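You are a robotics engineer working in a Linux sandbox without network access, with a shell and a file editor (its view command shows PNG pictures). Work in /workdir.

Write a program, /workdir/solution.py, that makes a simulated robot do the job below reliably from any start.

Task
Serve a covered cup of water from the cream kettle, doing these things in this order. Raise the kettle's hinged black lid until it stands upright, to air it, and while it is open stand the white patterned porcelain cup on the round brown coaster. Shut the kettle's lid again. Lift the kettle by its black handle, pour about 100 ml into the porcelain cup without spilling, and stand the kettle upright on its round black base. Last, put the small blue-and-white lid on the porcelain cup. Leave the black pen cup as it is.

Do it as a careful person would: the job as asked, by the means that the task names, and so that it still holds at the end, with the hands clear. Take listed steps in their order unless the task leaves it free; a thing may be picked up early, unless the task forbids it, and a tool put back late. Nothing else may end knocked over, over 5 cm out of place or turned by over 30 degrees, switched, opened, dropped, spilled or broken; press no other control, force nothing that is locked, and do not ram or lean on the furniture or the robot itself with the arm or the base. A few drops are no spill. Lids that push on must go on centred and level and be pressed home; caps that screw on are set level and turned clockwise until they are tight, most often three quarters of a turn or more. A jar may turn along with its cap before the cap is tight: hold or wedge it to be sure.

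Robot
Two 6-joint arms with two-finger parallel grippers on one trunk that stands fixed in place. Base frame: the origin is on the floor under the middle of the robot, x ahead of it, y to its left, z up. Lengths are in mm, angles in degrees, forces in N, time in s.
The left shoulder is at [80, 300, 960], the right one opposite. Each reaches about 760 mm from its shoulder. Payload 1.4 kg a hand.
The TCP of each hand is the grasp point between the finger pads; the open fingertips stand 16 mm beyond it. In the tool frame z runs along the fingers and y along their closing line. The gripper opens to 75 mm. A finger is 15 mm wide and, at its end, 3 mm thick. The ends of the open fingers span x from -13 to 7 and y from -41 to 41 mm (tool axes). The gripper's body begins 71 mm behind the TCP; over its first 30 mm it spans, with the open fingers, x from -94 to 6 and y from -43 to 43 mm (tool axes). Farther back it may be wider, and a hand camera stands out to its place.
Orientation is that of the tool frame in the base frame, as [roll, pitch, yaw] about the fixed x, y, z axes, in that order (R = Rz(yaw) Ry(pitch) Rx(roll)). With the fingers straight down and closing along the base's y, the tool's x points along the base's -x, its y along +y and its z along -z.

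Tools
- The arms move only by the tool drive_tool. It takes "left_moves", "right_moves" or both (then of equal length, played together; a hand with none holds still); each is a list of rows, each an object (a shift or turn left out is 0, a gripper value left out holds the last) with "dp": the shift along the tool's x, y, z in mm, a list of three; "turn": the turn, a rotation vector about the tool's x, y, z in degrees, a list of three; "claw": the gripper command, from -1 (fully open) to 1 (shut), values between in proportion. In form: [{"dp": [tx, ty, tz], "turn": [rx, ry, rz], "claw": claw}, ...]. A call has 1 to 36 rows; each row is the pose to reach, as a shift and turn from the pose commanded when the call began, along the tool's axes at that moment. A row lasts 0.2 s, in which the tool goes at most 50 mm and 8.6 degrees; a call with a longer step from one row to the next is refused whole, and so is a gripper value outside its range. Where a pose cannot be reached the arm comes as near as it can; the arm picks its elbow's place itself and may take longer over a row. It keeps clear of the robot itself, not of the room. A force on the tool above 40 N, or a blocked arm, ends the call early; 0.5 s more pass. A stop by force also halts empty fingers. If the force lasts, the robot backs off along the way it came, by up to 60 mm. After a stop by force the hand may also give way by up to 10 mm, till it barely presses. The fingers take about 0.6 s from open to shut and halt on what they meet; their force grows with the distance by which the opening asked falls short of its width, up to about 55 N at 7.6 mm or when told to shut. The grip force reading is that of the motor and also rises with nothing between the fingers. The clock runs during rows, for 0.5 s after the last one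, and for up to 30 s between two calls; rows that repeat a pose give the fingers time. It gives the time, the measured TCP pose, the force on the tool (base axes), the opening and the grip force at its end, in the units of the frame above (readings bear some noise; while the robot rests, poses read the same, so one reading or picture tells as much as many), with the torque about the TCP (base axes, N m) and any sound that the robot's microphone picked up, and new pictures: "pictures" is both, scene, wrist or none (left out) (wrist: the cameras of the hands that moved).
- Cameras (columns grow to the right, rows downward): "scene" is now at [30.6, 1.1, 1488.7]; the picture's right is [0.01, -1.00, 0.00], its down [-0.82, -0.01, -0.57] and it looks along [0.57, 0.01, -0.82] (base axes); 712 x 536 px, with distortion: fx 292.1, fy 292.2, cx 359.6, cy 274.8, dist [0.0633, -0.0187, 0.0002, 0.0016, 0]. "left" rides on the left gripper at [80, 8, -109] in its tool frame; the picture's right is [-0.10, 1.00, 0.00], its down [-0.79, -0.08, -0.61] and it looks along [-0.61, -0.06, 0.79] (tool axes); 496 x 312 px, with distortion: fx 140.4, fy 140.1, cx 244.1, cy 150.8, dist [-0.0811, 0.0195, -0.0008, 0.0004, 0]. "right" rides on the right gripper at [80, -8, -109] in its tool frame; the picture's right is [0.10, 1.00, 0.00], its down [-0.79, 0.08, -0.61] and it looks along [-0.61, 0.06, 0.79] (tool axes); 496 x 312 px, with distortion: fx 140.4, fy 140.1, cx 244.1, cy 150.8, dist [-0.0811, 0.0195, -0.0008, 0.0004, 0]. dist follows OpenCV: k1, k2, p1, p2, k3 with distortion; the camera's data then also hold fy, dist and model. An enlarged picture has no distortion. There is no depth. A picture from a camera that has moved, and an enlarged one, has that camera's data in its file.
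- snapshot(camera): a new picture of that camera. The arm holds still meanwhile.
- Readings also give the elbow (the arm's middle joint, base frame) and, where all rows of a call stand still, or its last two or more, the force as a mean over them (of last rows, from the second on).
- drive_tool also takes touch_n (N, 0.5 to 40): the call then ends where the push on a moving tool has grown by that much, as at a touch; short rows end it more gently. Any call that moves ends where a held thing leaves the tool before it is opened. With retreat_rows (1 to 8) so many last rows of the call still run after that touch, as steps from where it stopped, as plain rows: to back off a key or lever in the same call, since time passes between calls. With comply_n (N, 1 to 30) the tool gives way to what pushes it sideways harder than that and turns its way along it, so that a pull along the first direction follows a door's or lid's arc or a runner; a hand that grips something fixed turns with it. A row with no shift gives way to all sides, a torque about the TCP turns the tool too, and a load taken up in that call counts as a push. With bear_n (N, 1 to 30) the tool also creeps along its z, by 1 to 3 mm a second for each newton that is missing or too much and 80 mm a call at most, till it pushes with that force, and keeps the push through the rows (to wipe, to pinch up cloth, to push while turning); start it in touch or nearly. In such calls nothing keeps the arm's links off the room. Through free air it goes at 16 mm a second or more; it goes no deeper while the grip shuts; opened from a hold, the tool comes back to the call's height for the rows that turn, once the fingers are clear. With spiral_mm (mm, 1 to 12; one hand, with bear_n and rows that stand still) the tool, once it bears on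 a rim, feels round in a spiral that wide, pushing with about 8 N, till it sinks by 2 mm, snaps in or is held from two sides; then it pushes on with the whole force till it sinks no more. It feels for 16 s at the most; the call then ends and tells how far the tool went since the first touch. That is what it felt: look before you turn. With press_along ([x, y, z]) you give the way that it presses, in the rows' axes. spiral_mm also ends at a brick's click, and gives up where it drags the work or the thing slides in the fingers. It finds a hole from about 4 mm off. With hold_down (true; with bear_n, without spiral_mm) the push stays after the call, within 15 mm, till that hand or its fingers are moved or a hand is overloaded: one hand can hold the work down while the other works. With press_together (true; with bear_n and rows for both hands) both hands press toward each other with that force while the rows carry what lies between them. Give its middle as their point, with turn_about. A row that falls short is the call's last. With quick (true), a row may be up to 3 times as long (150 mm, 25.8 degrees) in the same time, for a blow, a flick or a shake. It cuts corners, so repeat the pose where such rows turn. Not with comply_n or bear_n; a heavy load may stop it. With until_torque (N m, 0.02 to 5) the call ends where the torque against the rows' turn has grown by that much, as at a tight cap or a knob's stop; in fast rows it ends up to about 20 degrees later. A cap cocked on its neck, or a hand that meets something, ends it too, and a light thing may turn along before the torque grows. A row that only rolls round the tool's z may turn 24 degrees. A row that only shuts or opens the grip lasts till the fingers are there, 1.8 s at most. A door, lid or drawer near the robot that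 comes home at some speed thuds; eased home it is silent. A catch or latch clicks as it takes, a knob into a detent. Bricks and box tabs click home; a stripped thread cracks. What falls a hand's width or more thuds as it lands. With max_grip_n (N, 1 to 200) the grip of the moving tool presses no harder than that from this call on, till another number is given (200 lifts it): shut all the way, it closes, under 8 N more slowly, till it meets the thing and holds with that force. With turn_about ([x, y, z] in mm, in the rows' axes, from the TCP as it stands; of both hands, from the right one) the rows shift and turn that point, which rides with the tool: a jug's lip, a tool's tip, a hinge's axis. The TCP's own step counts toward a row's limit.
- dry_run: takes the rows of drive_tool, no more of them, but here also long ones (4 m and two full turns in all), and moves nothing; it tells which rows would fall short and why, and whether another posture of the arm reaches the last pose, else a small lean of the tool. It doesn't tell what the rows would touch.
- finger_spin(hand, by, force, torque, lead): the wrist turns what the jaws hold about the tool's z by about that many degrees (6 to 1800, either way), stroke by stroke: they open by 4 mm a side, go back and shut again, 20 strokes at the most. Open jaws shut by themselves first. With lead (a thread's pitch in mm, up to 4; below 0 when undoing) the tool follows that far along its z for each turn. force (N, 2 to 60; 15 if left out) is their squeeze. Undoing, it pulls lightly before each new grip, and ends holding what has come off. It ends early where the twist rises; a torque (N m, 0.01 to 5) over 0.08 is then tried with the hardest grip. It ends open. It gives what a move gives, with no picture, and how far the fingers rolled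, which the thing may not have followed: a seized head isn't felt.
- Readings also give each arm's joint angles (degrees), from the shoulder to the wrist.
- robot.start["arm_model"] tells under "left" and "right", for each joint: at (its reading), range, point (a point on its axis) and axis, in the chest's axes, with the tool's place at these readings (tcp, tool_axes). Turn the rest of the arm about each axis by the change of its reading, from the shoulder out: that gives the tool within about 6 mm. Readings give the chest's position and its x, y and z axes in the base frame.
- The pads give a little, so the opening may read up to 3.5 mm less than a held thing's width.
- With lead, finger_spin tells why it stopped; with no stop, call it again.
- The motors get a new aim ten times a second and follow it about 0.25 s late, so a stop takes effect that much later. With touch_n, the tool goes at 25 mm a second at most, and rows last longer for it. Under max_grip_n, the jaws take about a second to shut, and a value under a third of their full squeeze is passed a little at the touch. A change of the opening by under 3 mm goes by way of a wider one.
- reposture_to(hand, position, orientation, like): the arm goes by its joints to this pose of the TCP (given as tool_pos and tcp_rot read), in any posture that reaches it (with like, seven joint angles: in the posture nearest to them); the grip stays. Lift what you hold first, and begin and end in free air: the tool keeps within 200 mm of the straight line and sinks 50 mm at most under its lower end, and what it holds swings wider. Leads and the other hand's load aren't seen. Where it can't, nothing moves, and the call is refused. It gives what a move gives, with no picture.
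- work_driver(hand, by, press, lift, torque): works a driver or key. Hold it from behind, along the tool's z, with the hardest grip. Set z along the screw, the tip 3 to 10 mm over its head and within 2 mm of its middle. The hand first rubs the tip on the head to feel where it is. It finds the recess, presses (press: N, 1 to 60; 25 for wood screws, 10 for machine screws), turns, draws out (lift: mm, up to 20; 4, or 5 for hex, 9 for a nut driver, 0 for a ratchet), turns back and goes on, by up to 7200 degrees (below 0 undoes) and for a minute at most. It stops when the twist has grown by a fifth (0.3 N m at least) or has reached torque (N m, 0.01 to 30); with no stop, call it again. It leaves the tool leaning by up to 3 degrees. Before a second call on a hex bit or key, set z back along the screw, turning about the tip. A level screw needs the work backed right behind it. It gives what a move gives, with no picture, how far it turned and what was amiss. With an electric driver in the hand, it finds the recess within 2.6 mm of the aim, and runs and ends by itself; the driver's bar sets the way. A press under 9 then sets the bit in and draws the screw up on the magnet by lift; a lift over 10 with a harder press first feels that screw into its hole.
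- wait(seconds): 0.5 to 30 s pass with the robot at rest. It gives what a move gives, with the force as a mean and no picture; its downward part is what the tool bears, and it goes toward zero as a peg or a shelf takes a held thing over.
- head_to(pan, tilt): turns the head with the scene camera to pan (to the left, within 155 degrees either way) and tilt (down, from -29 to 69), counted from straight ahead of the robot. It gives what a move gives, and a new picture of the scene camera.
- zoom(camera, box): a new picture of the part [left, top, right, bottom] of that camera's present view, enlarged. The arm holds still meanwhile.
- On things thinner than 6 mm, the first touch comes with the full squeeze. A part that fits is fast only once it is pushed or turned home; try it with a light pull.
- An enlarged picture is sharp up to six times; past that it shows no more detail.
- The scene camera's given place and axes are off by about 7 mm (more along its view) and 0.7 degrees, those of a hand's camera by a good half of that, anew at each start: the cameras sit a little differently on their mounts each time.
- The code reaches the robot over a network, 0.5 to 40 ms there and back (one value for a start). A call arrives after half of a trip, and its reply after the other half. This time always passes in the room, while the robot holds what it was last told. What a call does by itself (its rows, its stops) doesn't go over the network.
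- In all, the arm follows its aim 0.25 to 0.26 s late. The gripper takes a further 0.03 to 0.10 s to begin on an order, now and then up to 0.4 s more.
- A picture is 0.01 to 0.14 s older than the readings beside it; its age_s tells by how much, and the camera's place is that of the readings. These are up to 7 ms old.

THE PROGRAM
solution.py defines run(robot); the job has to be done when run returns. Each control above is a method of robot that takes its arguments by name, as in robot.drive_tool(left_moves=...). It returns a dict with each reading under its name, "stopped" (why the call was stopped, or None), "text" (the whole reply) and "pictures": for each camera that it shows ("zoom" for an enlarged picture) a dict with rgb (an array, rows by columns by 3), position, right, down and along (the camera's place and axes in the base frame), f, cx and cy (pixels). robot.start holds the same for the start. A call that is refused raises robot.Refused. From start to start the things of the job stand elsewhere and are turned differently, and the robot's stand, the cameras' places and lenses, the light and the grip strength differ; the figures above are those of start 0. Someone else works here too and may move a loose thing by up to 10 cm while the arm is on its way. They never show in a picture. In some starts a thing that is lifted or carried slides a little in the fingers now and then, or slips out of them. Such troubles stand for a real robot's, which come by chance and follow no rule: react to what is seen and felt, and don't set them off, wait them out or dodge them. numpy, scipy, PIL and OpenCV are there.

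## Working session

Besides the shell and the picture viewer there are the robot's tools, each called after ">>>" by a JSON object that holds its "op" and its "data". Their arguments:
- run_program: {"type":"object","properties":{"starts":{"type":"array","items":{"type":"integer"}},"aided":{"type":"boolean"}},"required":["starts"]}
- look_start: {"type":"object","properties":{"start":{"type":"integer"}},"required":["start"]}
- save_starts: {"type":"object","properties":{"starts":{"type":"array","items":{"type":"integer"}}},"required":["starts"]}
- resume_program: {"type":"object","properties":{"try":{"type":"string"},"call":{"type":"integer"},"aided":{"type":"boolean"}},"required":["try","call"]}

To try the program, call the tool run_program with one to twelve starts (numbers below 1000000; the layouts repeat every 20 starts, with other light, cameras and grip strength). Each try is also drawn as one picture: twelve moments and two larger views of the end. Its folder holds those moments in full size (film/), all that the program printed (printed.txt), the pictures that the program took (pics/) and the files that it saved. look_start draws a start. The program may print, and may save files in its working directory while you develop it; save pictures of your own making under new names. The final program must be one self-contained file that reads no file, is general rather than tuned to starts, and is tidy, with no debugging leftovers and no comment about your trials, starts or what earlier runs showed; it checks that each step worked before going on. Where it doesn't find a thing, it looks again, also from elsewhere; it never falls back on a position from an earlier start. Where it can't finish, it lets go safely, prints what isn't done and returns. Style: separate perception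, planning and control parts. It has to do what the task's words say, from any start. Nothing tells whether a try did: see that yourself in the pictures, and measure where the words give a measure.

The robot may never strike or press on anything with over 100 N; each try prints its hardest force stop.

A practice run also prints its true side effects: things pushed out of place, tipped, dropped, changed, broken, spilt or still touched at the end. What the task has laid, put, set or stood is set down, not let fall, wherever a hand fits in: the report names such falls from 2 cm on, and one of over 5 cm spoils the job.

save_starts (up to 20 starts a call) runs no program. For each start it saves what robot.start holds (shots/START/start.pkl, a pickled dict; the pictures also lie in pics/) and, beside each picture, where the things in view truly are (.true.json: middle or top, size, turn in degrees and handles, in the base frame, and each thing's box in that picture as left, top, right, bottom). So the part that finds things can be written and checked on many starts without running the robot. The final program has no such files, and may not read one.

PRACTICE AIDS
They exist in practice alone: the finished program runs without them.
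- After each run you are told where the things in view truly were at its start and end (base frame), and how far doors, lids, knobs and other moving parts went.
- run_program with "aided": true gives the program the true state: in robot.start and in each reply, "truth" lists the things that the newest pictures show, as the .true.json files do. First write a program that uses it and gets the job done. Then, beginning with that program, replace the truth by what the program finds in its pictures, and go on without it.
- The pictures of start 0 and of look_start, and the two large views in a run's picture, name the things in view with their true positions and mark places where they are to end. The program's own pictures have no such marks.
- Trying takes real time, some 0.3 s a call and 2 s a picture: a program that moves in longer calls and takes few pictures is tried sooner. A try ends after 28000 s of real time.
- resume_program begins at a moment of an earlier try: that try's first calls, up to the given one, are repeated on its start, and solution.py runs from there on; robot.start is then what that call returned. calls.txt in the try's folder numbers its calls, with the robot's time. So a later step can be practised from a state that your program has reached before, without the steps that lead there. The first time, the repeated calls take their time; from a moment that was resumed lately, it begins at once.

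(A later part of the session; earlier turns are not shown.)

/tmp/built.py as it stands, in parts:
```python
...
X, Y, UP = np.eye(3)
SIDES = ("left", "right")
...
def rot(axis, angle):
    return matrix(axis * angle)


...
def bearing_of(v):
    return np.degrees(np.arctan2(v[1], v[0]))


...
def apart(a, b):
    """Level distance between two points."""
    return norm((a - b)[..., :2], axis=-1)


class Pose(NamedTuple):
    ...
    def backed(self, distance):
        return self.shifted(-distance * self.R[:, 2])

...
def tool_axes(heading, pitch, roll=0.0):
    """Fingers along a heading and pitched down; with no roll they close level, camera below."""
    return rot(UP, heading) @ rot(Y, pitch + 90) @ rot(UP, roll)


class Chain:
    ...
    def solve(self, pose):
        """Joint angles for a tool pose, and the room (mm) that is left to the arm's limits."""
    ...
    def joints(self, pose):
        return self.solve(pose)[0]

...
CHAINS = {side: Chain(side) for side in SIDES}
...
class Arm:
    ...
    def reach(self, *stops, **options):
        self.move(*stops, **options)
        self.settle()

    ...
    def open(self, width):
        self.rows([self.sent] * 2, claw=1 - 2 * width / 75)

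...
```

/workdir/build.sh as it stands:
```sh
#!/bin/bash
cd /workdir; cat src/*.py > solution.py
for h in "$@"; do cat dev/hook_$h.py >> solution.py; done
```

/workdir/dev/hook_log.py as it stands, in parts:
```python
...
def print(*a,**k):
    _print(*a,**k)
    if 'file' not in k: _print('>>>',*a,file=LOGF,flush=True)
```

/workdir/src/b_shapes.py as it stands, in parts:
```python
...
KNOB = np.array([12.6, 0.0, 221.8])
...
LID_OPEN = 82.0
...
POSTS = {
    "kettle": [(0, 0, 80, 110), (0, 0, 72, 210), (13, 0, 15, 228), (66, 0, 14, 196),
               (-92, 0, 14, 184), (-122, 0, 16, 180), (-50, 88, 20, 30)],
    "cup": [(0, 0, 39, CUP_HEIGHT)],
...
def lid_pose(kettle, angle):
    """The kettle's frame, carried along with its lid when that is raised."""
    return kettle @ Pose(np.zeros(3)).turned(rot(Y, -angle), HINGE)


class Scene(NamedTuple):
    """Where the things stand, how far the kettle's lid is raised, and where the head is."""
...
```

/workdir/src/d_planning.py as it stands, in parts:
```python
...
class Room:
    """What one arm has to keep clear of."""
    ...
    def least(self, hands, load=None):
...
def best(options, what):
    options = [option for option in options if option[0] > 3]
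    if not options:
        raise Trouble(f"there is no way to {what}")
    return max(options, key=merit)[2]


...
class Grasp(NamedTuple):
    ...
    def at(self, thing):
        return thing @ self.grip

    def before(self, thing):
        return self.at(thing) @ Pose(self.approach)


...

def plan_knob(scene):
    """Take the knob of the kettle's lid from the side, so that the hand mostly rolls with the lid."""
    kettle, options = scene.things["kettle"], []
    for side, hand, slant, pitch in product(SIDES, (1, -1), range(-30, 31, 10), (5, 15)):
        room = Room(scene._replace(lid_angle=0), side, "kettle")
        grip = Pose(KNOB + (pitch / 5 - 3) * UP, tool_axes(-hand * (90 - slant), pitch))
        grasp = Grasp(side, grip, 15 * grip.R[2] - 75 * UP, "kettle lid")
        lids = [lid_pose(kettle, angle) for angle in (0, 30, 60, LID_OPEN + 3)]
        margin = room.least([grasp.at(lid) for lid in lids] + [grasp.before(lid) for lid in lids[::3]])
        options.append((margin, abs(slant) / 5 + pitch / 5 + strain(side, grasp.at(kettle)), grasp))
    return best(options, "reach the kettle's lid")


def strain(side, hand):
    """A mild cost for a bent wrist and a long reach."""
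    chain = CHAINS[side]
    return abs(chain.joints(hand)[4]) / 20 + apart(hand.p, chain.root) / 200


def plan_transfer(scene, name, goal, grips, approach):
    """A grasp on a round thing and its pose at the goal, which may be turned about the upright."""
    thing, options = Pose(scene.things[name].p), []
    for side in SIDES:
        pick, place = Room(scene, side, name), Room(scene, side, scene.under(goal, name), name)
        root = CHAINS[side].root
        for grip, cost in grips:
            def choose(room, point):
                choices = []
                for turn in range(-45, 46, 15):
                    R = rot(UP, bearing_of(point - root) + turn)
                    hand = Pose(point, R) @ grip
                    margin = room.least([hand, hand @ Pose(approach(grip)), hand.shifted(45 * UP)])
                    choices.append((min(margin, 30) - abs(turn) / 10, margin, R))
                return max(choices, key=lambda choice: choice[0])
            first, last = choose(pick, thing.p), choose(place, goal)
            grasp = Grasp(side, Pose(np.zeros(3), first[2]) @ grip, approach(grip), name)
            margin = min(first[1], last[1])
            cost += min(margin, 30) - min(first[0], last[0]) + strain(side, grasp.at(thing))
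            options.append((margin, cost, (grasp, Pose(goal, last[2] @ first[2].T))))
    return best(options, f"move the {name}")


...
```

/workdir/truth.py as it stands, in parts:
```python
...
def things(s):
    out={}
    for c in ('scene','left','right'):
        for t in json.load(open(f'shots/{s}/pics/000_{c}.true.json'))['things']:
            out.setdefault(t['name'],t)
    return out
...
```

```bash
cd /workdir && cat src/e_control.py src/f_job.py
```

```text
# ======================================================================================
# Control
# ======================================================================================

class Link:
    """The robot's calls, with the latest readings kept."""

    def __init__(self, robot):
        self.robot, self.reading = robot, robot.start

    def call(self, name, **arguments):
        try:
            reply = getattr(self.robot, name)(**arguments)
        except self.robot.Refused as refusal:
            raise Trouble(f"{name} was refused: {refusal}") from None
        if "left_tool_pos" in reply:
            self.reading = reply
        return reply

    def hand(self, side):
        angles = self.reading[side + "_tcp_rot"]
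        return Pose(np.array(self.reading[side + "_tool_pos"], float),
                    Rotation.from_euler("xyz", angles, degrees=True).as_matrix())

    def width(self, side):
        return self.reading[side + "_width"]


class Arm:
    """One arm. Its joints are springs with friction, so each command leads its goal by both."""

    STIFFNESS = np.radians([80, 80, 80, 10, 10, 10])  # N m per degree
    FRICTION = np.array([0.25, 0.7, 0.65, 0.5, 0.3, 0.35])  # degrees of lead that start a joint
    HEAVY = 5.0

    def __init__(self, link, side):
        self.link, self.side, self.chain = link, side, CHAINS[side]
        self.goal = self.sent = self.pose
        self.sense, self.trim = np.zeros(6), np.zeros(6)
        self.weight, self.centre = 0.0, np.zeros(3)

    @property
    def pose(self):
        return self.link.hand(self.side)

    @property
    def width(self):
        return self.link.width(self.side)

    def sag(self, q):
        return self.chain.torques(q, self.weight, self.centre) / self.STIFFNESS

    def friction(self, q):
        return self.FRICTION + 0.05 * abs(self.sag(q))

    def lead(self, q):
        return self.sag(q) + self.sense * self.friction(q)

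    def aim(self, goal):
        """The command that takes the hand on to this goal."""
        q, room = self.chain.solve(goal)
        if room < -1:
            raise Trouble(f"the {self.side} arm does not reach")
        self.sense = np.clip(self.sense + 4 * (q - self.chain.joints(self.goal)) / self.FRICTION, -1, 1)
        self.goal = goal
        return self.command(q + self.lead(q) + self.trim)

    def command(self, q):
        low = np.maximum(self.chain.LOW + 0.3, [-999, -999, self.chain.BEND + 4, -999, -999, -999])
        return self.chain.pose(np.clip(q, low, self.chain.HIGH - 0.3))

    def jump(self, command):
        """Go by the joints. Unlike rows, this allows for the sag under a heavy load."""
        reply = self.link.call("reposture_to", hand=self.side, position=command.p.tolist(),
                               orientation=Rotation.from_matrix(command.R).as_euler("xyz", degrees=True).tolist())
        self.sent = command
        self.check(reply)

    def rows(self, commands, claw=None, **options):
        commands = subdivide([self.sent] + commands, 45, 8)
        for first in range(0, len(commands), 36):
            part = [self.sent.inverse() @ command for command in commands[first:first + 36]]
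            moves = [{"dp": row.p.tolist(), "turn": turn_of(row.R).tolist()} for row in part]
            if claw is not None:
                moves = [dict(move, claw=claw) for move in moves]
            reply = self.link.call("drive_tool", **{self.side + "_moves": moves}, **options)
            self.sent = self.sent @ part[-1]
            self.check(reply)

    def check(self, reply):
        if reply["stopped"] or "out of reach" in reply["text"]:
            self.goal = self.sent = self.pose
            self.sense, self.trim = np.zeros(6), np.zeros(6)
            raise Trouble(reply["stopped"] or f"the {self.side} arm fell short")

    def send(self, commands):
        if self.weight < self.HEAVY:
            self.rows(commands)
        else:
            for command in commands:
                self.jump(command)

    def follow(self, way):
        """Along these poses, easing out at the end."""
        before = ([self.goal] + way)[-2]
        way = way[:-1] + [before.towards(way[-1], part) for part in (0.55, 0.85, 1)]
        self.send([self.aim(pose) for pose in way])

    def move(self, *stops, step=20, turn=5):
        self.follow(subdivide([self.goal, *stops], step, turn))

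    def step(self, goal, learn=True):
        """One short step under load, learning from the joints that slid what the load model misses."""
        before = self.chain.joints(self.pose)
        self.jump(self.aim(goal))
        q = self.chain.joints(self.pose)
        sliding = (q - before) * self.sense > 0.12
        missed = self.chain.joints(self.sent) - q - self.lead(q) - self.trim
        self.trim = self.trim + 0.3 * learn * sliding * missed

    def settle(self, distance=1.5, angle=0.6, tries=6):
        """Nudge the joints till the hand reads what it should."""
        goal, last = self.chain.joints(self.goal), None
        for _ in range(tries):
            off, turned = self.pose.gap(self.goal)
            if off < distance and turned < angle:
                break
            q, sent = self.chain.joints(self.pose), self.chain.joints(self.sent)
            push = np.sign(goal - q) * (abs(goal - q) > 0.06)
            stuck = 0 if last is None else abs(q - last) < 0.03
            sense = np.where(push != 0, push, self.sense)
            nudge = abs(push) * (goal - q) + (0.7 * (sense - self.sense) + 0.4 * stuck * push) * self.friction(goal)
            self.sense, last = sense, q
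            self.send([self.command(sent + part * nudge) for part in (0.5, 1)])
        if self.weight:
            q = self.chain.joints(self.pose)
            self.trim = self.chain.joints(self.sent) - q - self.lead(q)

    def reach(self, *stops, **options):
        self.move(*stops, **options)
        self.settle()

    def bear(self, weight, centre=None, sink=0.0):
        """Take up a load, or hand it back to its support, without moving it."""
        self.centre = self.centre if centre is None else centre
        start, trim, goal = self.weight, self.trim, self.goal
        count = int(abs(weight - start) / 3) + 1
        for part in np.arange(1, count + 1) / count:
            self.weight, self.trim = start + part * (weight - start), (1 - part) * trim
            self.jump(self.aim(goal.shifted(-part * sink * UP)))

    def relax(self):
        """Rest where the hand is now."""
        self.goal, self.weight = self.pose, 0.0
        self.sense, self.trim = np.zeros(6), np.zeros(6)
        self.jump(self.goal)

    def open(self, width):
        self.rows([self.sent] * 2, claw=1 - 2 * width / 75)

    def shut(self, force):
        self.rows([self.sent] * 2, claw=1.0, max_grip_n=force)


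# ======================================================================================
# The job
# ======================================================================================

class Handling(NamedTuple):
    opening: float
    force: float
    widths: tuple  # the least and the most that the gripper reads with a sound hold
    weight: float
    centre: tuple  # of the weight, in the thing's frame


HANDLING = {
    "kettle lid": Handling(48, 12, (10, 30), 0.0, (0, 0, 0)),
    "cup": Handling(40, 25, (2.5, 14), 2.2, (0, 0, 40)),
    "kettle": Handling(46, 200, (17, 34), 11.5, (-16, 0, 70)),
    "cup lid": Handling(44, 20, (8, 22), 0.8, (0, 0, 10)),
}
PORTION = 100.0  # ml


class Hold:
    """A thing in a hand. It ties the hand's readings to where the head sees the thing."""

    def __init__(self, arm, name, grip):
        self.arm, self.name, self.grip = arm, name, grip
        self.shift, self.twist = np.zeros(3), np.eye(3)

    def hand_for(self, thing):
        hand = thing @ self.grip
        return Pose(hand.p - self.shift, self.twist.T @ hand.R)

    def thing_at(self, hand):
        return Pose(hand.p + self.shift, self.twist @ hand.R) @ self.grip.inverse()

    @property
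    def pose(self):
        return self.thing_at(self.arm.pose)

    def seen_at(self, thing):
        hand, read = thing @ self.grip, self.arm.pose
        self.shift, self.twist = hand.p - read.p, hand.R @ read.R.T


class Job:
    def __init__(self, robot):
        self.link = Link(robot)
        self.arms = {side: Arm(self.link, side) for side in SIDES}
        self.eyes = Eyes(self.link)
        self.scene = self.grasp = self.hold = self.origin = None
        self.aired = False
        self.served = 0.0

    def steps(self):
        """Each step with the test that it is done."""
        return [("raise the kettle's lid", lambda: self.swing_lid(LID_OPEN + 3), lambda: self.scene.lid_angle > 74),
                ("stand the cup on the coaster", lambda: self.transfer(plan_cup), lambda: self.seated("cup", 18)),
                ("shut the kettle's lid", lambda: self.swing_lid(-1), lambda: self.scene.lid_angle < 4),
                ("pour the water", self.serve, lambda: self.served > 0.88 * PORTION),
                ("stand the kettle on its base", self.serve, lambda: self.seated("kettle", 12)),
                ("put the lid on the cup", lambda: self.transfer(plan_cup_lid), lambda: self.seated("cup lid", 6))]

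    def seated(self, name, tolerance):
        support = self.scene.under(self.scene.things[name].p, name)
        return support is not None and apart(self.scene.things[name].p, self.scene.seat(name)) < tolerance

    def do(self):
        left = self.steps()
        try:
            self.get_ready()
            while left:
                self.insist(*left[0])
                del left[0]
        except Trouble as trouble:
            print(f"Stopped, because {trouble}. Not done: {'; '.join(step[0] for step in left)}.")
        else:
            print(f"Done: the covered cup holds about {self.served:.0f} ml.")

    def insist(self, what, act, done):
        for _ in range(5):
            if done():
                return
            try:
                act()
            except Trouble as trouble:
                print(f"While trying to {what}: {trouble}.")
            self.let_go()
            self.scene = self.eyes.survey(self.scene)
        if not done():
            raise Trouble(f"five tries to {what} failed")

    def get_ready(self):
        for side, arm in self.arms.items():
            arm.move(arm.goal.shifted(100 * UP), PARKED[side], step=30)
            self.eyes.calibrate(side)
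        self.scene = self.eyes.survey(None)

    # ---- taking and letting go

    def travel(self, side, goal):
        """Move an empty hand."""
        scene = self.scene.having(self.hold.name, self.hold.pose) if self.hold else self.scene
        self.arms[side].follow(free_way(Room(scene, side), self.arms[side].goal, goal))

    def take(self, grasp):
        """Close in on a thing under the hand's camera and grip it."""
        arm, name, handling = self.arms[grasp.side], grasp.target, HANDLING[grasp.target]
        whole = "kettle" if name == "kettle lid" else name
        planned, seen = self.scene.frame(name), self.scene
        arm.open(handling.opening)
        self.travel(grasp.side, grasp.before(planned))
        self.grasp, self.origin = grasp, planned
        for part, leeway in ((0.6, 36), (0.25, 12), (0.0, 9)):
            pose = self.eyes.close_up(grasp.side, whole, seen.things[whole], leeway, seen.lid_angle)
            seen = seen.having(whole, pose)
            arm.reach(within_reach(grasp, planned, seen.frame(name)) @ Pose(part * grasp.approach))
        arm.shut(handling.force)
        self.feel(arm, name)
        self.hold = Hold(arm, name, seen.frame(name).inverse() @ arm.goal)
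        self.hold.seen_at(planned)

    def feel(self, arm, name):
        least, most = HANDLING[name].widths
        if not least < arm.width < most:
            self.hold = None
            raise Trouble(f"the {name} is not in the fingers, which are {arm.width:.0f} mm apart")

    def lift(self, height):
        hold, handling = self.hold, HANDLING[self.hold.name]
        start = hold.pose
        hold.arm.bear(handling.weight, hold.grip.inverse().at(handling.centre))
        self.convey([start.shifted(height * UP)], step=10)
        self.observe()

    def observe(self):
        """See how the held thing lies in the fingers, and where that puts it."""
        hold = self.hold
        self.feel(hold.arm, hold.name)
        hold.grip = self.eyes.grip(hold.arm.side, hold.name, hold.grip)
        if hold.name == "cup lid" and self.scene.under(hold.pose.p, hold.name):
            lid, cup = hold.arm.pose @ hold.grip.inverse(), self.scene.things["cup"]
            seen = self.eyes.close_up(hold.arm.side, "cup", lid @ hold.pose.inverse() @ cup, 21, others={hold.name: lid})
            hold.seen_at(cup @ seen.inverse() @ lid)
        else:
            hold.seen_at(self.eyes.follow(hold.name, hold.pose, self.scene))

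    def convey(self, stops, step=20, turn=4):
        """Take the held thing through these poses."""
        hold, arm = self.hold, self.hold.arm
        way = subdivide([hold.thing_at(arm.goal), *stops], step, turn)
        if arm.weight > arm.HEAVY:
            for count, pose in enumerate(way, 1):
                width = arm.width
                arm.step(hold.hand_for(pose))
                if abs(arm.width - width) > 0.8 or count % 6 == 0:
                    self.observe()
        else:
            arm.follow([hold.hand_for(pose) for pose in way])
        arm.settle()
        self.feel(arm, hold.name)

    def carry(self, end, heights):
        hold = self.hold
        room = Room(self.scene, hold.arm.side, self.scene.under(end.p, hold.name), hold.name)
        self.convey(carry_way(room, hold.name, hold.pose, end, hold.hand_for, heights)[1:])
        self.observe()

    def set_down(self, goal):
        hold, arm = self.hold, self.hold.arm
        heavy = arm.weight > arm.HEAVY
        self.convey([goal.shifted(12 * UP)], step=8)
        self.observe()
        self.convey([goal.shifted(8 * UP)], step=8)
        for pose in subdivide([goal.shifted(8 * UP), goal.shifted(-4 * UP)], 5, 4):
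            arm.step(hold.hand_for(pose), learn=False)
        arm.bear(0.0, sink=10 * heavy)
        arm.relax()
        self.scene, self.hold = self.scene.having(hold.name, goal), None

    def let_go(self):
        """Set down what is held, open, back away and park."""
        if self.hold and HANDLING[self.hold.name].weight:
            self.carry(self.origin.shifted(25 * UP), (25, 50, 75, 125))
            self.set_down(self.origin)
        self.hold = None
        if self.grasp:
            arm = self.arms[self.grasp.side]
            arm.relax()
            arm.open(HANDLING[self.grasp.target].opening)
            arm.move(arm.goal @ Pose(self.grasp.approach), step=15)
            self.grasp = None
        for side, arm in self.arms.items():
            if arm.goal.gap(PARKED[side])[0] > 30:
                self.travel(side, PARKED[side])

    # ---- the steps

    def swing_lid(self, angle):
        self.take(plan_knob(self.scene))
        kettle, hold = self.scene.things["kettle"], self.hold
        angles = np.linspace(self.scene.lid_angle, angle, 22)[1:]
        hold.arm.follow([hold.hand_for(lid_pose(kettle, now)) for now in angles])
        hold.arm.settle()
        self.scene = self.scene._replace(lid_angle=angle)

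    def transfer(self, plan):
        """Move a small thing on to its support."""
        grasp, goal = plan(self.scene)
        name = grasp.target
        self.take(grasp)
        self.lift(20)
        self.place(name, goal.R, (20, 35, 60, 110, 135))

    def place(self, name, turn, heights):
        support = SUPPORTS[name][0]
        for _ in range(4):
            goal = Pose(self.scene.seat(name), turn)
            self.carry(goal.shifted(25 * UP), heights)
            if name == "cup lid":
                break
            self.scene = self.eyes.find(support, self.scene.having(name, self.hold.pose)) or self.scene
            if apart(self.scene.seat(name), goal.p) < 15:
                break
        self.set_down(Pose(self.scene.seat(name), turn))

    def serve(self):
        thirsty = self.served < 0.88 * PORTION
        self.take(plan_handle(self.scene, thirsty))
        self.lift(45)
        hold = self.hold
        if thirsty:
            self.pour()
        self.scene = self.eyes.find("base", self.scene.having("kettle", hold.pose)) or self.scene
        seat = self.scene.seat("kettle")
        stand = best(stand_options(self.scene, hold.arm.side, hold.hand_for, seat), "stand the kettle on its base")
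        self.place("kettle", stand.R, (50, 75, 125))

    def pour(self):
        hold, side = self.hold, self.hold.arm.side
        bearing, lookout = plan_pour(self.scene, side, hold.hand_for)
        cup = self.scene.things["cup"]
        self.carry(pouring(cup, bearing, 0), (50, 75, 125))
        camera = "scene" if lookout is None else SIDES[1 - SIDES.index(side)]
        if lookout is not None:
            self.travel(camera, lookout)
        self.convey([pouring(cup, bearing, tilt) for tilt in (30, 60)])
        self.observe()
        tilt = 60
        try:
            while self.served < 0.94 * PORTION:
                tilt += 3 if tilt < 72 else 1.0
                if tilt > 96:
                    raise Trouble("the kettle gives no more water")
                hold.arm.step(hold.hand_for(pouring(cup, bearing, tilt)))
                self.observe()
                self.served = self.eyes.water(camera, cup)
        finally:
            self.convey([pouring(cup, bearing, tilt) for tilt in (tilt - 8, 60, 30, 0)])
            self.observe()
            self.eyes.water(camera, cup)
            if lookout is not None:
                self.travel(camera, PARKED[camera])


def run(robot):
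    Job(robot).do()
```

```bash
cd /workdir && cat dev/hook_log.py dev/hook_fake.py dev/data.py dev/plantest.py dev/mont.py; cat truth.py; ls runs | tail -5
```

```text
# ---------------------------------------------------------------- dev: records what the eyes saw
import pickle,time as _time
np.set_printoptions(precision=1, suppress=True, linewidth=200)
LOGF=open('log.txt','w')
def say(*a): print(*a,file=LOGF,flush=True)
TNAME={'cup':'porcelain cup','base':'kettle base'}
KPTS={('kettle','centre'):(-31,0,98),('kettle','handles'):(-125,0,113),('kettle lid','pivot'):(-62,0,199),('kettle switch','pivot'):(-36,63,22)}
def true_things(truth):
    T={t['name']:t for t in truth}; out={}; a=[];b=[]; pts=dict(KPTS)
    if 'kettle lid' in T:
        out['angle']=T['kettle lid']['now']
        pts[('kettle lid','handles')]=lid_pose(Pose(np.zeros(3)),out['angle']).at(KNOB)
    for (n,k),v in pts.items():
        if n in T and k in T[n]: a.append(v); b.append(np.ravel(T[n][k]))
    if len(a)>=3:
        a=np.array(a,float); b=np.array(b,float)
        R=Rotation.align_vectors(b-b.mean(0),a-a.mean(0))[0].as_matrix()
        out['kettle']=Pose(b.mean(0)-R@a.mean(0),R)
    for n,h in (('cup',42.5),('cup lid',16),('coaster',4),('pen cup',56)):
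        t=T.get(TNAME.get(n,n))
        if t: out[n]=Pose(np.array(t['centre'])-h*UP); out[n+' tilt']=t.get('tilt',0)
    if 'kettle base' in T:
        t=T['kettle base']; out['base']=Pose(np.append(t.get('top',t.get('centre'))[:2],780.))
    return out
def plain(v):
    if isinstance(v,Pose): return ('Pose',v.p,v.R)
    if isinstance(v,Scene): return ('Scene',plain(v.things),v.lid_angle,v.eye)
    if isinstance(v,dict): return {k:plain(x) for k,x in v.items()}
    if isinstance(v,list): return [plain(x) for x in v]
    return v
TRUTH={}; PICS=[]; FITS=[]; COUNT=[0,0]
_call=Link.call
def call(s,name,**kw):
    r=_call(s,name,**kw); COUNT[1]+=1
    if 'truth' in r: TRUTH.update(true_things(r['truth']))
    if name=='zoom': PICS.append(r['pictures']['zoom'])
    elif name!='head_to':
        side=kw.get('hand') or ('left' if 'left_moves' in kw else 'right')
        ex=[l for l in r['text'].split('\n') if not l.startswith(('t:','left_','right_','chest','head','left joints','right joints','stops so')) and l.strip()]
        say('    #%d'%COUNT[1],r['t'],name[:4],side[0],np.array(r[side+'_tool_pos']),'F',np.array(r[side+'_contact_force']),'w',r[side+'_width'],r['stopped'] or '',ex or '')
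    return r
Link.call=call
_refine=refine
def refine(*a,**k):
    f=_refine(*a,**k); FITS.append(f); return f
def wrap(method):
    inner=getattr(Eyes,method)
    def outer(s,*a,**k):
        n0=len(PICS); del FITS[:]; res=err=None; t=_time.process_time()
        try: res=inner(s,*a,**k)
        except Trouble as e: err=e
        t=_time.process_time()-t; COUNT[0]+=1
        pics=[{q:(cv2.imencode('.png',v)[1] if q=='rgb' else v) for q,v in p.items()} for p in PICS[n0:]]; del PICS[:]
        rd={q:v for q,v in s.link.reading.items() if q not in('pictures','truth','text')}
        pickle.dump(dict(kind=method,pics=pics,truth=plain(TRUTH),reading=rd,args=plain(list(a)),kw=plain(k),res=plain(res),shifts=dict(s.shifts)),open('d%03d_%s.pkl'%(COUNT[0],method),'wb'))
        f=(FITS[-1] if method=='confirm' and a[0]=='kettle' else max(FITS,key=lambda f:f.score)) if FITS else None
        out=['d%03d'%COUNT[0],rd['t'],method]+[x for x in a if isinstance(x,str)]+(['%.2f/%d'%(f.score,f.count)] if f else [])
        name=a[0] if method in('confirm','follow') else a[1] if method in('close_up','grip') else None
        if method=='confirm':
            out+=['at',f.pose.p]+(['NO'] if res is None else ['lid %.0f'%res.lid_angle] if name=='kettle' else [])
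        if method in('confirm','follow') and name in TRUTH: out+=['err',f.pose.p-TRUTH[name].p]+([turn_of(f.pose.R@TRUTH[name].R.T)] if name=='kettle' else [])
        if method=='follow': out+=['moved',f.pose.p-a[1].p,'tilt %.1f'%angle_between(f.pose.R[:,2],UP),'IGNORED' if res is a[1] else '']
        if method=='close_up':
            H=s.link.hand(a[0]); out+=['moved',f.pose.at(a[2].inverse().at(H.p))-H.p,turn_of(f.pose.R@a[2].R.T)]
        if method=='grip' and res: out+=['tcp',res.p,'turn',turn_of(res.R@a[2].R.T),'w',s.link.width(a[0])]
        if method=='calibrate': out+=[s.shifts[a[0]]]
        if method=='water':
            if FAKE and 'kettle' in TRUTH:
                tilt=angle_between(TRUTH['kettle'].R[:,2],UP); res=s.ml=max(getattr(s,'ml',0),(tilt-79.5)*19); out+=['tilt %.1f'%tilt]
            out+=[res]
        say(*out,'%.1fs'%t,err or '')
        if err: raise err
        return res
    setattr(Eyes,method,outer)
FAKE=False
for _m in ('calibrate','confirm','close_up','grip','follow','water'): wrap(_m)
_print=print
def print(*a,**k):
    _print(*a,**k)
    if 'file' not in k: _print('>>>',*a,file=LOGF,flush=True)
FAKE=True
import sys,glob,pickle
sys.path.insert(0,'/workdir')
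import numpy as np,cv2
_src=''.join(open(f).read() for f in sorted(glob.glob('/workdir/src/*.py')))
open('/tmp/built.py','w').write(_src)
exec(compile(_src,'/tmp/built.py','exec'))
np.set_printoptions(precision=1,suppress=True,linewidth=200)
def fancy(v):
    if isinstance(v,tuple) and v and isinstance(v[0],str):
        return Pose(v[1],v[2]) if v[0]=='Pose' else Scene(fancy(v[1]),v[2],v[3])
    if isinstance(v,dict): return {k:fancy(x) for k,x in v.items()}
    return v
def rec(f,pics=True):
    d=pickle.load(open(f,'rb')); P=d.pop('pics'); d=fancy(d); d['file']=f
    d['pics']=[dict(p,rgb=cv2.imdecode(p['rgb'],1) if pics else None) for p in P]
    return d
def hand(d,side=None):
    side=side or d['side']; r=d['reading']
    return Pose(np.array(r[side+'_tool_pos'],float),Rotation.from_euler('xyz',r[side+'_tcp_rot'],degrees=True).as_matrix())
def sheet(ims,cols,w,out='/workdir/pics/m.png',labels=None):
    ims=[cv2.resize(i,(w,int(i.shape[0]*w/i.shape[1])),interpolation=cv2.INTER_AREA) for i in ims]
    rows=[ims[i:i+cols] for i in range(0,len(ims),cols)]; hs=[min(int(w*1.2),max(i.shape[0] for i in r)) for r in rows]
    W=np.zeros((sum(hs),cols*w,3),np.uint8); y=0; k=0
    for r,h in zip(rows,hs):
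        for c,i in enumerate(r):
            if i.shape[0]>h: i=cv2.resize(i,(int(i.shape[1]*h/i.shape[0]),h),interpolation=cv2.INTER_AREA)
            W[y:y+i.shape[0],c*w:c*w+i.shape[1]]=i
            if labels: cv2.putText(W,labels[k],(c*w+3,y+13),0,.45,(0,255,0),1)
            k+=1
        y+=h
    cv2.imwrite(out,W[:,:,::-1])
def overlay(view,outline,scale=2,reach=None,crop=True):
    im=cv2.resize(view.rgb.astype(np.uint8),None,fx=scale,fy=scale,interpolation=cv2.INTER_CUBIC)
    if not len(outline.points): return im
    uv=(view.project(outline.points)+.5)*scale-.5
    for (u,v),t in zip(uv,outline.tones): cv2.circle(im,(int(u*16),int(v*16)),20,[(255,0,0),(0,255,0),(0,0,255)][t],-1,cv2.LINE_AA,4)
    if crop:
        lo=np.maximum(uv.min(0)-50,0).astype(int); hi=(uv.max(0)+50).astype(int); im=im[lo[1]:hi[1],lo[0]:hi[0]]
    return im
import json
def pic(f):
    p=json.load(open(f[:-4]+'.json')); p['rgb']=cv2.imread(f)[:,:,::-1].copy(); return p
import sys,time,pickle
sys.path.insert(0,'/workdir')
exec(open('/workdir/solution.py').read())
import os; os.chdir('/workdir')
from truth import things
for s in map(int,sys.argv[1:]):
    T=true_things(things(s).values()); T.setdefault('base',Pose(np.array([650,-190,780.]))); th={n:T[n] for n in ('kettle','cup','cup lid','coaster','base','pen cup') if n in T}; th['kettle']=th['kettle'].upright()
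    sc=Scene(th,0,np.array([35,0,1495.])); t=time.time(); out=[]
    def d(g,thing):
        h=g.at(thing); return '%s h%.0f p%.0f'%(g.side[0],bearing_of(h.R[:,2]),np.degrees(np.arcsin(-h.R[2,2])))+' R%.0f'%CHAINS[g.side].room(h)
    try:
        g=plan_knob(sc); out.append('knob '+d(g,sc.things['kettle']))
        sc=sc._replace(lid_angle=82); g,goal=plan_cup(sc); out.append('cup '+d(g,sc.things['cup'])+'>'+d(g,goal))
        w=carry_way(Room(sc,g.side,'coaster','cup'),'cup',sc.things['cup'].shifted(20*UP),goal.shifted(22*UP),g.at,(20,35,60,110,135)); out.append('z%.0f'%(w[2].p[2]-780))
        sc=sc.having('cup',goal); plan_knob(sc); sc=sc._replace(lid_angle=0)
        g=plan_handle(sc,True); out.append('handle '+d(g,sc.things['kettle']))
        b,h=plan_pour(sc,g.side,g.at); P=pouring(goal,b,84); v=view_into_cup(sc.eye,goal,pourer_balls(g.side,g.at(P),P)); out.append('b%d v%.1f'%(b,v))
        w=carry_way(Room(sc,g.side,None,'kettle'),'kettle',sc.things['kettle'].shifted(45*UP),pouring(goal,b,0),g.at,(50,75,125)); out.append('z%.0f'%(w[2].p[2]-780))
        if h: out.append('watch %s'%(h.p-goal.p))
        st=best(stand_options(sc,g.side,g.at,sc.seat('kettle')),'stand'); out.append('stand b%.0f'%bearing_of(st.R[:,0]))
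        w=carry_way(Room(sc,g.side,'base','kettle'),'kettle',pouring(goal,b,0),st.shifted(22*UP),g.at,(50,75,125)); out.append('z%.0f'%(w[2].p[2]-780))
        sc=sc.having('kettle',st); g,goal=plan_cup_lid(sc); out.append('lid '+d(g,sc.things['cup lid'])+'>'+d(g,goal))
        w=carry_way(Room(sc,g.side,'cup','cup lid'),'cup lid',sc.things['cup lid'].shifted(20*UP),goal.shifted(22*UP),g.at,(20,35,60,110,135)); out.append('z%.0f'%(w[2].p[2]-780))
    except Trouble as e: out.append('TROUBLE %s'%e)
    print(s,' | '.join(out),'%.0fs'%(time.time()-t),flush=True)
import sys,glob
from PIL import Image, ImageDraw
def mont(fs,out='pics/m.png',cols=3,w=560):
    ims=[Image.open(f).convert('RGB') for f in fs]
    ims=[i.resize((w,int(i.height*w/i.width)),Image.LANCZOS) for i in ims]
    h=max(i.height for i in ims); rows=(len(ims)+cols-1)//cols
    W=Image.new('RGB',(cols*w,rows*h))
    for k,(i,f) in enumerate(zip(ims,fs)):
        ImageDraw.Draw(i).text((3,3),f.split('/')[-1],fill=(0,255,0))
        W.paste(i,((k%cols)*w,(k//cols)*h))
    W.save(out)
if __name__=='__main__':
    cols=int(sys.argv[1]); w=int(sys.argv[2]); mont(sys.argv[3:],cols=cols,w=w)
import json,pickle,sys
import numpy as np
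def things(s):
    out={}
    for c in ('scene','left','right'):
        for t in json.load(open(f'shots/{s}/pics/000_{c}.true.json'))['things']:
            out.setdefault(t['name'],t)
    return out
if __name__=='__main__':
  for s in range(20):
    T=things(s)
    d=pickle.load(open(f'shots/{s}/start.pkl','rb'))
    print(s, 'head',d['head pan, tilt'],'chest',d['chest position'], d['scene']['position'] if 'scene' in d else d['pictures']['scene']['position'])
    for n in ('kettle','kettle lid','kettle switch','kettle base','porcelain cup','coaster','cup lid','pen cup'):
        t=T.get(n)
        if t: print('   ',{k:v for k,v in t.items() if k not in('box','moves','now','tilt')})
        else: print('   ',n,'missing')
023_start0
024_start0
025_start0
026_start1
027_start1
```

```bash
cd /workdir && cat > /tmp/kn.py <<'EOF'
exec(open('/workdir/dev/data.py').read())
for K in [(710,70),(660,70),(660,120),(710,270)]:
    kettle=Pose(np.array([K[0],K[1],780.]),rot(UP,90))
    sc=Scene({'kettle':kettle,'base':Pose(np.array([800,-110,780.]))},0,np.array([35,0,1495.]))
    rows=[]
    for side,hnd,slant,pitch in product(SIDES,(1,-1),range(-60,61,10),(0,5,15,25)):
        room=Room(sc,side,'kettle')
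        grip=Pose(KNOB+(pitch/5-3)*UP,tool_axes(-hnd*(90-slant),pitch))
        grasp=Grasp(side,grip,15*grip.R[2]-75*UP,'kettle lid')
        lids=[lid_pose(kettle,a) for a in (0,30,60,85)]
        H=[grasp.at(l) for l in lids]
        rr=[CHAINS[side].room(h) for h in H]
        m=room.least(H+[grasp.before(l) for l in lids[::3]])
        rows.append((min(rr),side,hnd,slant,pitch,np.round(rr),round(m,1),bearing_of(H[0].R[:,2]),CHAINS[side].joints(H[0]),CHAINS[side].joints(H[-1])))
    rows.sort(key=lambda r:-r[0])
    print(K)
    for r in rows[:12]: print('  ',*r[1:])
EOF
python3 /tmp/kn.py
```

```text
(710, 70)
   right 1 30 0 [15. 32. 39. 34.] -0.5 30.00000000000001 [ 30.6  66.8  41.8 -18.6  -0.6  -0. ] [ 25.7  71.5  57.4 -70.8 -19.7  72.4]
   right 1 40 0 [12. 26. 24. 12.] -0.2 40.00000000000001 [ 27.8  68.2  39.1 -17.3  12.2   0. ] [ 24.8  84.1  39.1 -74.9 -15.7  69.9]
   right 1 20 0 [12. 31. 46. 53.] 0.8 20.000000000000004 [ 33.4  68.5  38.4 -16.9 -13.4  -0. ] [ 26.5  62.6  66.2 -60.6 -23.1  75.8]
   right 1 30 5 [ 7. 30. 42. 37.] -104.1 30.000000000000004 [30.6 69.2 32.2 -6.4 -0.6  0.1] [ 24.2  69.7  59.8 -69.7 -13.5  73.7]
   left 1 10 0 [58. 38. 18.  6.] 1.5 10.000000000000002 [-26.9  52.9  68.5 -31.4  36.9   0. ] [-35.9  75.7  30.7 -28.7  36.1  92.3]
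   left 1 0 0 [72. 48. 22.  4.] 2.4 0.0 [-24.2  49.4  75.1 -34.5  24.2   0. ] [-35.8  71.8  28.2 -10.   35.8  85. ]
   right 1 40 5 [ 4. 25. 28. 18.] -4.7 40.00000000000001 [27.9 71.4 27.8 -4.1 12.  -1.1] [ 23.3  81.1  43.9 -74.8  -9.8  71.3]
   right 1 20 5 [ 3. 28. 48. 56.] 5.2 20.000000000000004 [ 33.3  71.9  26.7  -3.5 -13.3   1.2] [ 24.9  61.2  67.9 -59.4 -16.7  76.8]
   right 1 10 0 [ 2. 22. 44. 59.] 1.5 10.000000000000002 [ 36.   75.5  24.4 -10.  -26.   -0. ] [ 27.1  55.9  69.3 -46.3 -25.8  80.1]
   left 1 20 0 [38. 21.  4. -4.] -104.1 20.000000000000004 [-29.1  58.4  58.2 -26.5  49.1   0. ] [-35.6  88.7  13.8 -37.1  34.9  99.3]
   right 1 10 5 [-6. 18. 44. 62.] -106.2 10.000000000000002 [ 35.8  78.4  13.8   3.4 -25.7   2.4] [ 25.4  54.8  70.5 -45.4 -19.2  80.7]
   left 1 10 5 [49. 27.  6. -7.] -107.2 10.000000000000002 [-26.6  52.3  64.1 -20.2  36.4  -3.7] [-36.8  83.9  13.8 -20.5  42.   92.7]
(660, 70)
   left 1 10 0 [97. 80. 59. 45.] 1.5 10.000000000000002 [-29.4  43.   86.7 -39.7  39.4   0. ] [-38.9  59.9  62.  -44.8  39.   93.1]
   left 1 0 0 [92. 90. 62. 43.] 2.4 0.0 [-26.6  39.9  92.3 -42.2  26.6   0. ] [-38.8  54.9  60.9 -25.9  38.8  85. ]
   right 1 10 0 [41. 62. 81. 66.] 1.5 10.000000000000002 [ 39.   57.4  60.  -27.4 -29.   -0. ] [ 29.7  46.4  87.5 -55.2 -28.3  79.5]
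   right 1 20 5 [43. 70. 62. 38.] 6.5 20.000000000000004 [ 36.2  54.1  61.1 -20.  -16.1   1.4] [ 27.3  51.8  86.8 -69.2 -19.   76. ]
   right 1 20 0 [52. 73. 53. 35.] 0.8 20.000000000000004 [ 36.3  54.3  65.8 -30.2 -16.3  -0. ] [ 29.   53.3  85.3 -70.7 -25.4  74.8]
   left 1 20 0 [73. 63. 44. 34.] 0.8 20.000000000000004 [-31.7  47.4  78.7 -36.1  51.7   0. ] [-38.6  68.   56.4 -59.8  37.5 100.9]
   right 1 10 5 [33. 59. 87. 68.] 8.7 10.000000000000002 [ 38.8  57.4  54.8 -16.5 -28.7   2.7] [ 27.9  45.3  88.7 -54.1 -21.6  80.3]
   left 1 10 5 [92. 68. 46. 32.] 8.7 10.000000000000002 [-29.1  41.7  83.2 -28.5  38.9  -4.1] [-39.8  63.8  54.2 -41.4  44.9  93.7]
   left 1 0 5 [107.  77.  48.  30.] 9.4 3.023004626859979e-31 [-26.4  38.5  88.9 -31.9  26.3  -2.5] [-39.7  58.9  52.9 -21.2  44.7  84.6]
   left 1 -10 0 [89. 93. 56. 30.] 3.5 -10.000000000000002 [-23.4  38.   95.6 -43.6  13.4   0. ] [-38.5  53.8  52.8  -4.1  36.9  77.3]
   right 1 0 0 [25. 45. 73. 66.] 2.4 0.0 [ 41.4  62.9  49.5 -22.4 -41.4  -0. ] [ 30.1  41.5  85.3 -36.9 -30.1  85. ]
   right 1 30 15 [23. 61. 59. 22.] -114.4 30.000000000000004 [33.2 56.  48.   1.  -3.1  0.8] [ 23.   57.2  82.7 -77.2  -2.9  74.6]
(660, 120)
   left 1 0 0 [ 86. 101.  89.  66.] 2.4 0.0 [-21.1  36.   99.  -45.   21.1   0. ] [-34.6  47.2  75.2 -32.4  34.6  85. ]
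   left 1 0 5 [106. 100.  75.  60.] 9.4 3.023004626859979e-31 [-20.9  34.5  95.8 -34.9  20.8  -1.9] [-35.7  50.1  69.4 -29.   40.6  84.6]
   left 1 -10 0 [ 84. 114.  81.  58.] 3.5 -10.000000000000002 [-17.6  34.7 101.3 -46.    7.6   0. ] [-34.2  45.   68.8 -11.9  32.8  78.4]
   left 1 10 0 [90. 85. 78. 52.] 1.5 10.000000000000002 [-24.2  38.6  94.6 -43.2  34.2   0. ] [-34.7  52.5  76.3 -50.9  34.9  92. ]
   left 1 10 5 [108.  93.  75.  51.] 8.7 10.000000000000002 [-23.9  37.1  91.3 -32.3  33.8  -3.4] [-35.7  55.2  70.7 -48.5  41.   92.4]
   left 1 -10 5 [104. 100.  66.  45.] 10.1 -10.000000000000004 [-17.5  33.2  98.  -36.2   7.5  -0.7] [-35.3  48.4  62.2  -7.3  38.7  77.4]
   left 1 20 0 [82. 67. 48. 39.] 0.8 20.000000000000004 [-26.8  42.3  88.1 -40.3  46.8   0. ] [-34.4  60.   72.2 -66.4  33.8  98.7]
   left 1 20 5 [84. 76. 59. 36.] 8.2 20.000000000000004 [-26.4  40.7  84.6 -28.1  46.2  -5.2] [-35.5  62.9  66.1 -64.5  39.7  99.9]
   left 1 -20 0 [ 84. 108.  65.  35.] 4.6 -20.000000000000004 [-14.   34.6 101.4 -46.   -6.   -0. ] [-33.5  46.7  56.3  10.1  29.6  72.8]
   left 1 10 15 [87. 63. 47. 35.] 23.5 10.000000000000004 [-23.1  36.6  81.4 -10.3  31.8  -9.6] [-37.3  62.3  56.  -42.1  52.5  93.5]
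   left 1 0 15 [99. 67. 43. 32.] 23.7 4.7254790720768324e-32 [-20.4  34.   86.2 -14.2  19.7  -5.5] [-37.3  57.7  54.3 -19.8  52.2  83.5]
   left 1 20 15 [69. 54. 39. 24.] 14.3 20.000000000000004 [-25.4  40.7  73.8  -3.5  43.5 -14.7] [-37.1  71.   48.9 -59.   50.9 102.9]
(710, 270)
   left 1 -10 0 [ 92. 101.  86.  72.] 3.5 -10.000000000000002 [  1.4  40.1  91.9 -42.  -11.4  -0. ] [-16.8  40.2  77.6 -17.4  15.6  82.1]
   left 1 -10 5 [106.  89.  75.  69.] 10.1 -10.000000000000004 [  1.2  38.9  88.4 -32.2 -11.2   1. ] [-18.3  42.2  73.7 -14.7  22.1  81.6]
   left 1 0 5 [108.  96.  88.  66.] 9.4 3.023004626859979e-31 [ -2.   38.5  89.2 -32.7   2.   -0.2] [-18.6  44.4  79.8 -33.7  23.6  84.8]
   left 1 0 0 [ 91. 103.  98.  66.] 2.4 0.0 [ -2.1  39.6  92.7 -42.3   2.1   0. ] [-17.1  42.6  83.4 -36.   17.1  85. ]
   left 1 0 15 [81. 68. 62. 61.] 23.7 4.7254790720768324e-32 [ -2.   38.6  79.  -12.5   1.9  -0.5] [-21.1  49.2  70.1 -27.8  36.1  84.2]
   left 1 10 0 [93. 86. 77. 60.] 1.5 10.000000000000002 [ -5.4  40.5  91.2 -41.7  15.4   0. ] [-17.3  47.7  84.8 -52.9  17.9  88.2]
   left 1 10 5 [104.  97.  89.  59.] 8.7 10.000000000000002 [ -5.3  39.3  87.7 -31.8  15.2  -1.4] [-18.8  49.3  81.2 -50.9  24.3  88.4]
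   left 1 10 15 [77. 70. 67. 58.] 23.5 10.000000000000004 [ -4.9  39.5  77.3 -11.3  14.4  -3.9] [-21.3  53.6  71.8 -45.8  36.8  88.8]
   left 1 -20 0 [95. 87. 66. 54.] 4.6 -20.000000000000004 [  4.6  41.9  88.7 -40.6 -24.6  -0. ] [-16.3  41.1  66.7   2.7  13.6  79.7]
   left 1 20 15 [67. 66. 63. 49.] 18.4 20.000000000000004 [-7.6 41.8 73.  -8.  26.6 -7.7] [-21.2  60.5  68.3 -61.2  36.6  93.4]
   left 1 -10 15 [79. 60. 49. 47.] 24.0 -10.000000000000004 [  1.   39.   78.1 -11.9 -10.6   2.9] [-20.8  47.9  63.1  -7.7  34.4  80.1]
   left 1 -20 5 [97. 75. 55. 45.] 11.0 -20.0 [  4.4  40.7  85.2 -30.4 -24.3   2.3] [-17.8  43.6  62.2   5.9  19.9  78.8]
```

```bash
cd /workdir && python3 - <<'EOF'
import re
p='src/b_shapes.py'; s=open(p).read()
s=s.replace('''"kettle": [(0, 0, 80, 110), (0, 0, 72, 210), (13, 0, 15, 228), (66, 0, 14, 196),
               (-92, 0, 14, 184), (-122, 0, 16, 180), (-50, 88, 20, 30)],''','''"kettle": [(0, 0, 80, 90), (0, 0, 72, 165), (0, 0, 64, 204), (13, 0, 13, 228), (66, 0, 14, 196),
               (-92, 0, 14, 191), (-122, 0, 16, 182), (-50, 88, 20, 30)],''')
open(p,'w').write(s)
p='src/d_planning.py'; s=open(p).read()
old=s[s.index('def plan_knob'):s.index('def plan_transfer')]
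new='''def plan_knob(scene):
    """Take the knob of the kettle's lid from the side, so that the hand mostly rolls with the lid."""
    kettle, options = scene.things["kettle"], []
    for side, hand, slant, pitch in product(SIDES, (1, -1), range(-30, 31, 5), (2, 6, 15)):
        room = Room(scene._replace(lid_angle=0), side, "kettle")
        grip = Pose(KNOB + (pitch / 5 - 3) * UP, tool_axes(-hand * (90 - slant), pitch)).backed(4)
        grasp = Grasp(side, grip, 15 * grip.R[2] - 60 * UP, "kettle lid")
        lids = [lid_pose(kettle, angle) for angle in (0, 30, 60, LID_OPEN + 3)]
        margin = room.least([grasp.at(lid) for lid in lids] + [grasp.before(lid) for lid in lids[::3]])
        cost = abs(slant) / 5 + pitch / 5 + max(strain(side, grasp.at(lid)) for lid in lids[::3])
        options.append((margin, cost, grasp))
    return best(options, "reach the kettle's lid")


def strain(side, hand):
    """A cost for a bent wrist and a long reach."""
    joints, room = CHAINS[side].solve(hand)
    return abs(joints[4]) / 20 + apart(hand.p, CHAINS[side].root) / 200 + max(0, 25 - room)


'''
s=s.replace(old,new); open(p,'w').write(s)
EOF
./build.sh log fake && cd /tmp && (python3 /workdir/dev/plantest.py 0 1 3 6 7 > /tmp/a.txt & python3 /workdir/dev/plantest.py 8 12 14 15 17 > /tmp/b.txt; wait; cat /tmp/a.txt /tmp/b.txt)
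```

```text
0 knob r h25 p2 R15 | cup r h2 p30 R40>r h25 p30 R115 | z23 | handle r h12 p-0 R56 | b130 v1.0 | z50 | stand b70 | z52 | lid r h1 p55 R132>r h25 p55 R92 | z44 1s
1 knob l h0 p6 R108 | cup r h2 p25 R60>r h17 p25 R107 | z23 | handle r h2 p-0 R56 | b130 v1.0 | z50 | stand b90 | z52 | lid r h1 p55 R102>r h17 p55 R90 | z44 1s
3 knob l h0 p15 R130 | cup l h-25 p42 R51>l h-18 p42 R101 | z23 | handle l h2 p-0 R53 | b40 v0.0 | z50 | watch [ 45.1 -81.4 321.6] | stand b40 | z52 | lid l h-35 p55 R83>l h-18 p55 R131 | z44 2s
6 knob l h0 p15 R84 | cup r h33 p35 R70>r h35 p35 R101 | z23 | handle l h2 p-0 R56 | b40 v0.0 | z50 | watch [ 36.7 -85.7 321.6] | stand b40 | z52 | lid r h24 p45 R132>r h35 p45 R59 | z44 2s
7 knob l h0 p15 R84 | cup r h33 p25 R33>r h44 p25 R75 | z23 | handle l h12 p-0 R56 | b30 v0.0 | z50 | watch [  8.8 -98.  324.7] | stand b40 | z52 | lid l h-37 p45 R63>l h-17 p45 R137 | z44 2s
8 knob l h0 p15 R131 | cup l h-28 p42 R64>l h-16 p42 R109 | z23 | handle l h2 p-0 R35 | b40 v0.0 | z125 | watch [ 39.2 -91.5 297.1] | stand b50 | z52 | lid l h-34 p68 R67>l h-16 p68 R84 | z44 2s
12 knob l h1 p15 R56 | cup r h3 p60 R134>r h11 p60 R73 | z23 | handle l h-1 p-0 R41 | b-150 v1.0 | z50 | stand b-90 | z52 | lid r h-14 p68 R71>r h11 p68 R101 | z44 1s
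14 knob r h25 p2 R15 | cup r h18 p25 R31>r h21 p25 R98 | z23 | handle r h12 p-0 R56 | b90 v1.0 | z75 | stand b70 | z52 | lid r h3 p55 R120>r h21 p55 R105 | z44 1s
15 knob r h0 p15 R91 | cup r h-7 p50 R86>r h8 p50 R91 | z23 | handle r h2 p-0 R42 | b80 v1.0 | z125 | stand b60 | z52 | lid r h-13 p68 R121>r h8 p68 R97 | z44 2s
17 knob l h0 p15 R127 | cup r h15 p42 R71>r h33 p42 R87 | z23 | handle r h12 p-0 R28 | b130 v1.0 | z50 | stand b80 | z52 | lid r h21 p45 R104>r h33 p45 R71 | z44 1s
```

>>> {"op": "run_program", "data": {"starts": [1], "aided": true}}

```text
start 1: the program ran to its end; ended at 367 s after 503 calls; force stops 0; side effects: china cup tipped; spilled 97 ml or g; something was spilt; picture: runs/028_start1/film.png
truly, at the start (base frame, mm): kettle lid middle [661.0, 67.0, 979.0], turned to -0.0 degrees (shut 0.0, open 82.0); porcelain cup middle [731.0, -277.0, 823.0], turned -78.0 degrees; coaster middle [556.0, -150.0, 784.0], turned -180.0 degrees; kettle middle [660.0, 39.0, 878.0], turned -90.0 degrees; kettle base top [750.0, -110.0, 797.0], turned 90.0 degrees; cup lid middle [473.0, -291.0, 796.0], turned -108.0 degrees; pen cup middle [565.0, -435.0, 836.0], turned -90.0 degrees; receipt pad middle [498.0, 513.0, 798.0], turned -98.0 degrees; envelope middle [500.0, 511.0, 794.0], turned -105.0 degrees; envelope middle [501.0, 509.0, 790.0], turned -110.0 degrees; notebook middle [565.0, -485.0, 783.0], turned -90.0 degrees; paper stack middle [634.0, 515.0, 784.0], turned -93.0 degrees; kettle switch middle [563.0, 15.0, 802.0], turned to -0.0 degrees (shut 0.0, open 14.0); tissue roll middle [655.0, 562.0, 839.0], turned -90.0 degrees; brass windmill middle [685.0, -550.0, 921.0], turned -125.0 degrees; windmill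 rotor middle [672.0, -541.0, 1011.0], turned to 0.0 degrees (shut 0.0, open 360.0)
truly, at the end (base frame, mm): kettle lid middle [750.0, -111.0, 995.0], turned to -0.0 degrees (shut 0.0, open 82.0); porcelain cup middle [602.0, -82.0, 822.0], turned -26.0 degrees; coaster middle [556.0, -150.0, 784.0], turned -179.0 degrees; kettle middle [749.0, -139.0, 894.0], turned -90.0 degrees; cup lid middle [475.0, -291.0, 796.0], turned -108.0 degrees; receipt pad middle [498.0, 513.0, 798.0], turned -98.0 degrees; envelope middle [500.0, 511.0, 794.0], turned -105.0 degrees; envelope middle [501.0, 509.0, 790.0], turned -110.0 degrees; pen cup middle [566.0, -437.0, 836.0], turned -89.0 degrees; notebook middle [565.0, -485.0, 783.0], turned -90.0 degrees
truly, parts that move: kettle lid turns from 0 (shut) to 82 (open) degrees: -0 at the start, -0 to 82 on the way, -0 at the end; kettle switch turns from 0 (shut) to 14 (open) degrees: -0 at the start, -0 to -0 on the way, 0 at the end; windmill rotor turns from 0 (shut) to 360 (open) degrees: 0 at the start, 0 to 0 on the way, 0 at the end; remote cooler key slides from 0 (shut) to 3 (open) mm: -0 at the start, -0 to -0 on the way, -0 at the end; right top desk drawer slides from 0 (shut) to 360 (open) mm: 0 at the start, 0 to 0 on the way, 0 at the end
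While trying to put the lid on the cup: the right hand's camera does not find the cup.
While trying to put the lid on the cup: there is no way to move the cup lid.
While trying to put the lid on the cup: there is no way to move the cup lid.
While trying to put the lid on the cup: there is no way to move the cup lid.
While trying to put the lid on the cup: there is no way to move the cup lid.
Stopped, because five tries to put the lid on the cup failed. Not done: put the lid on the cup.
```

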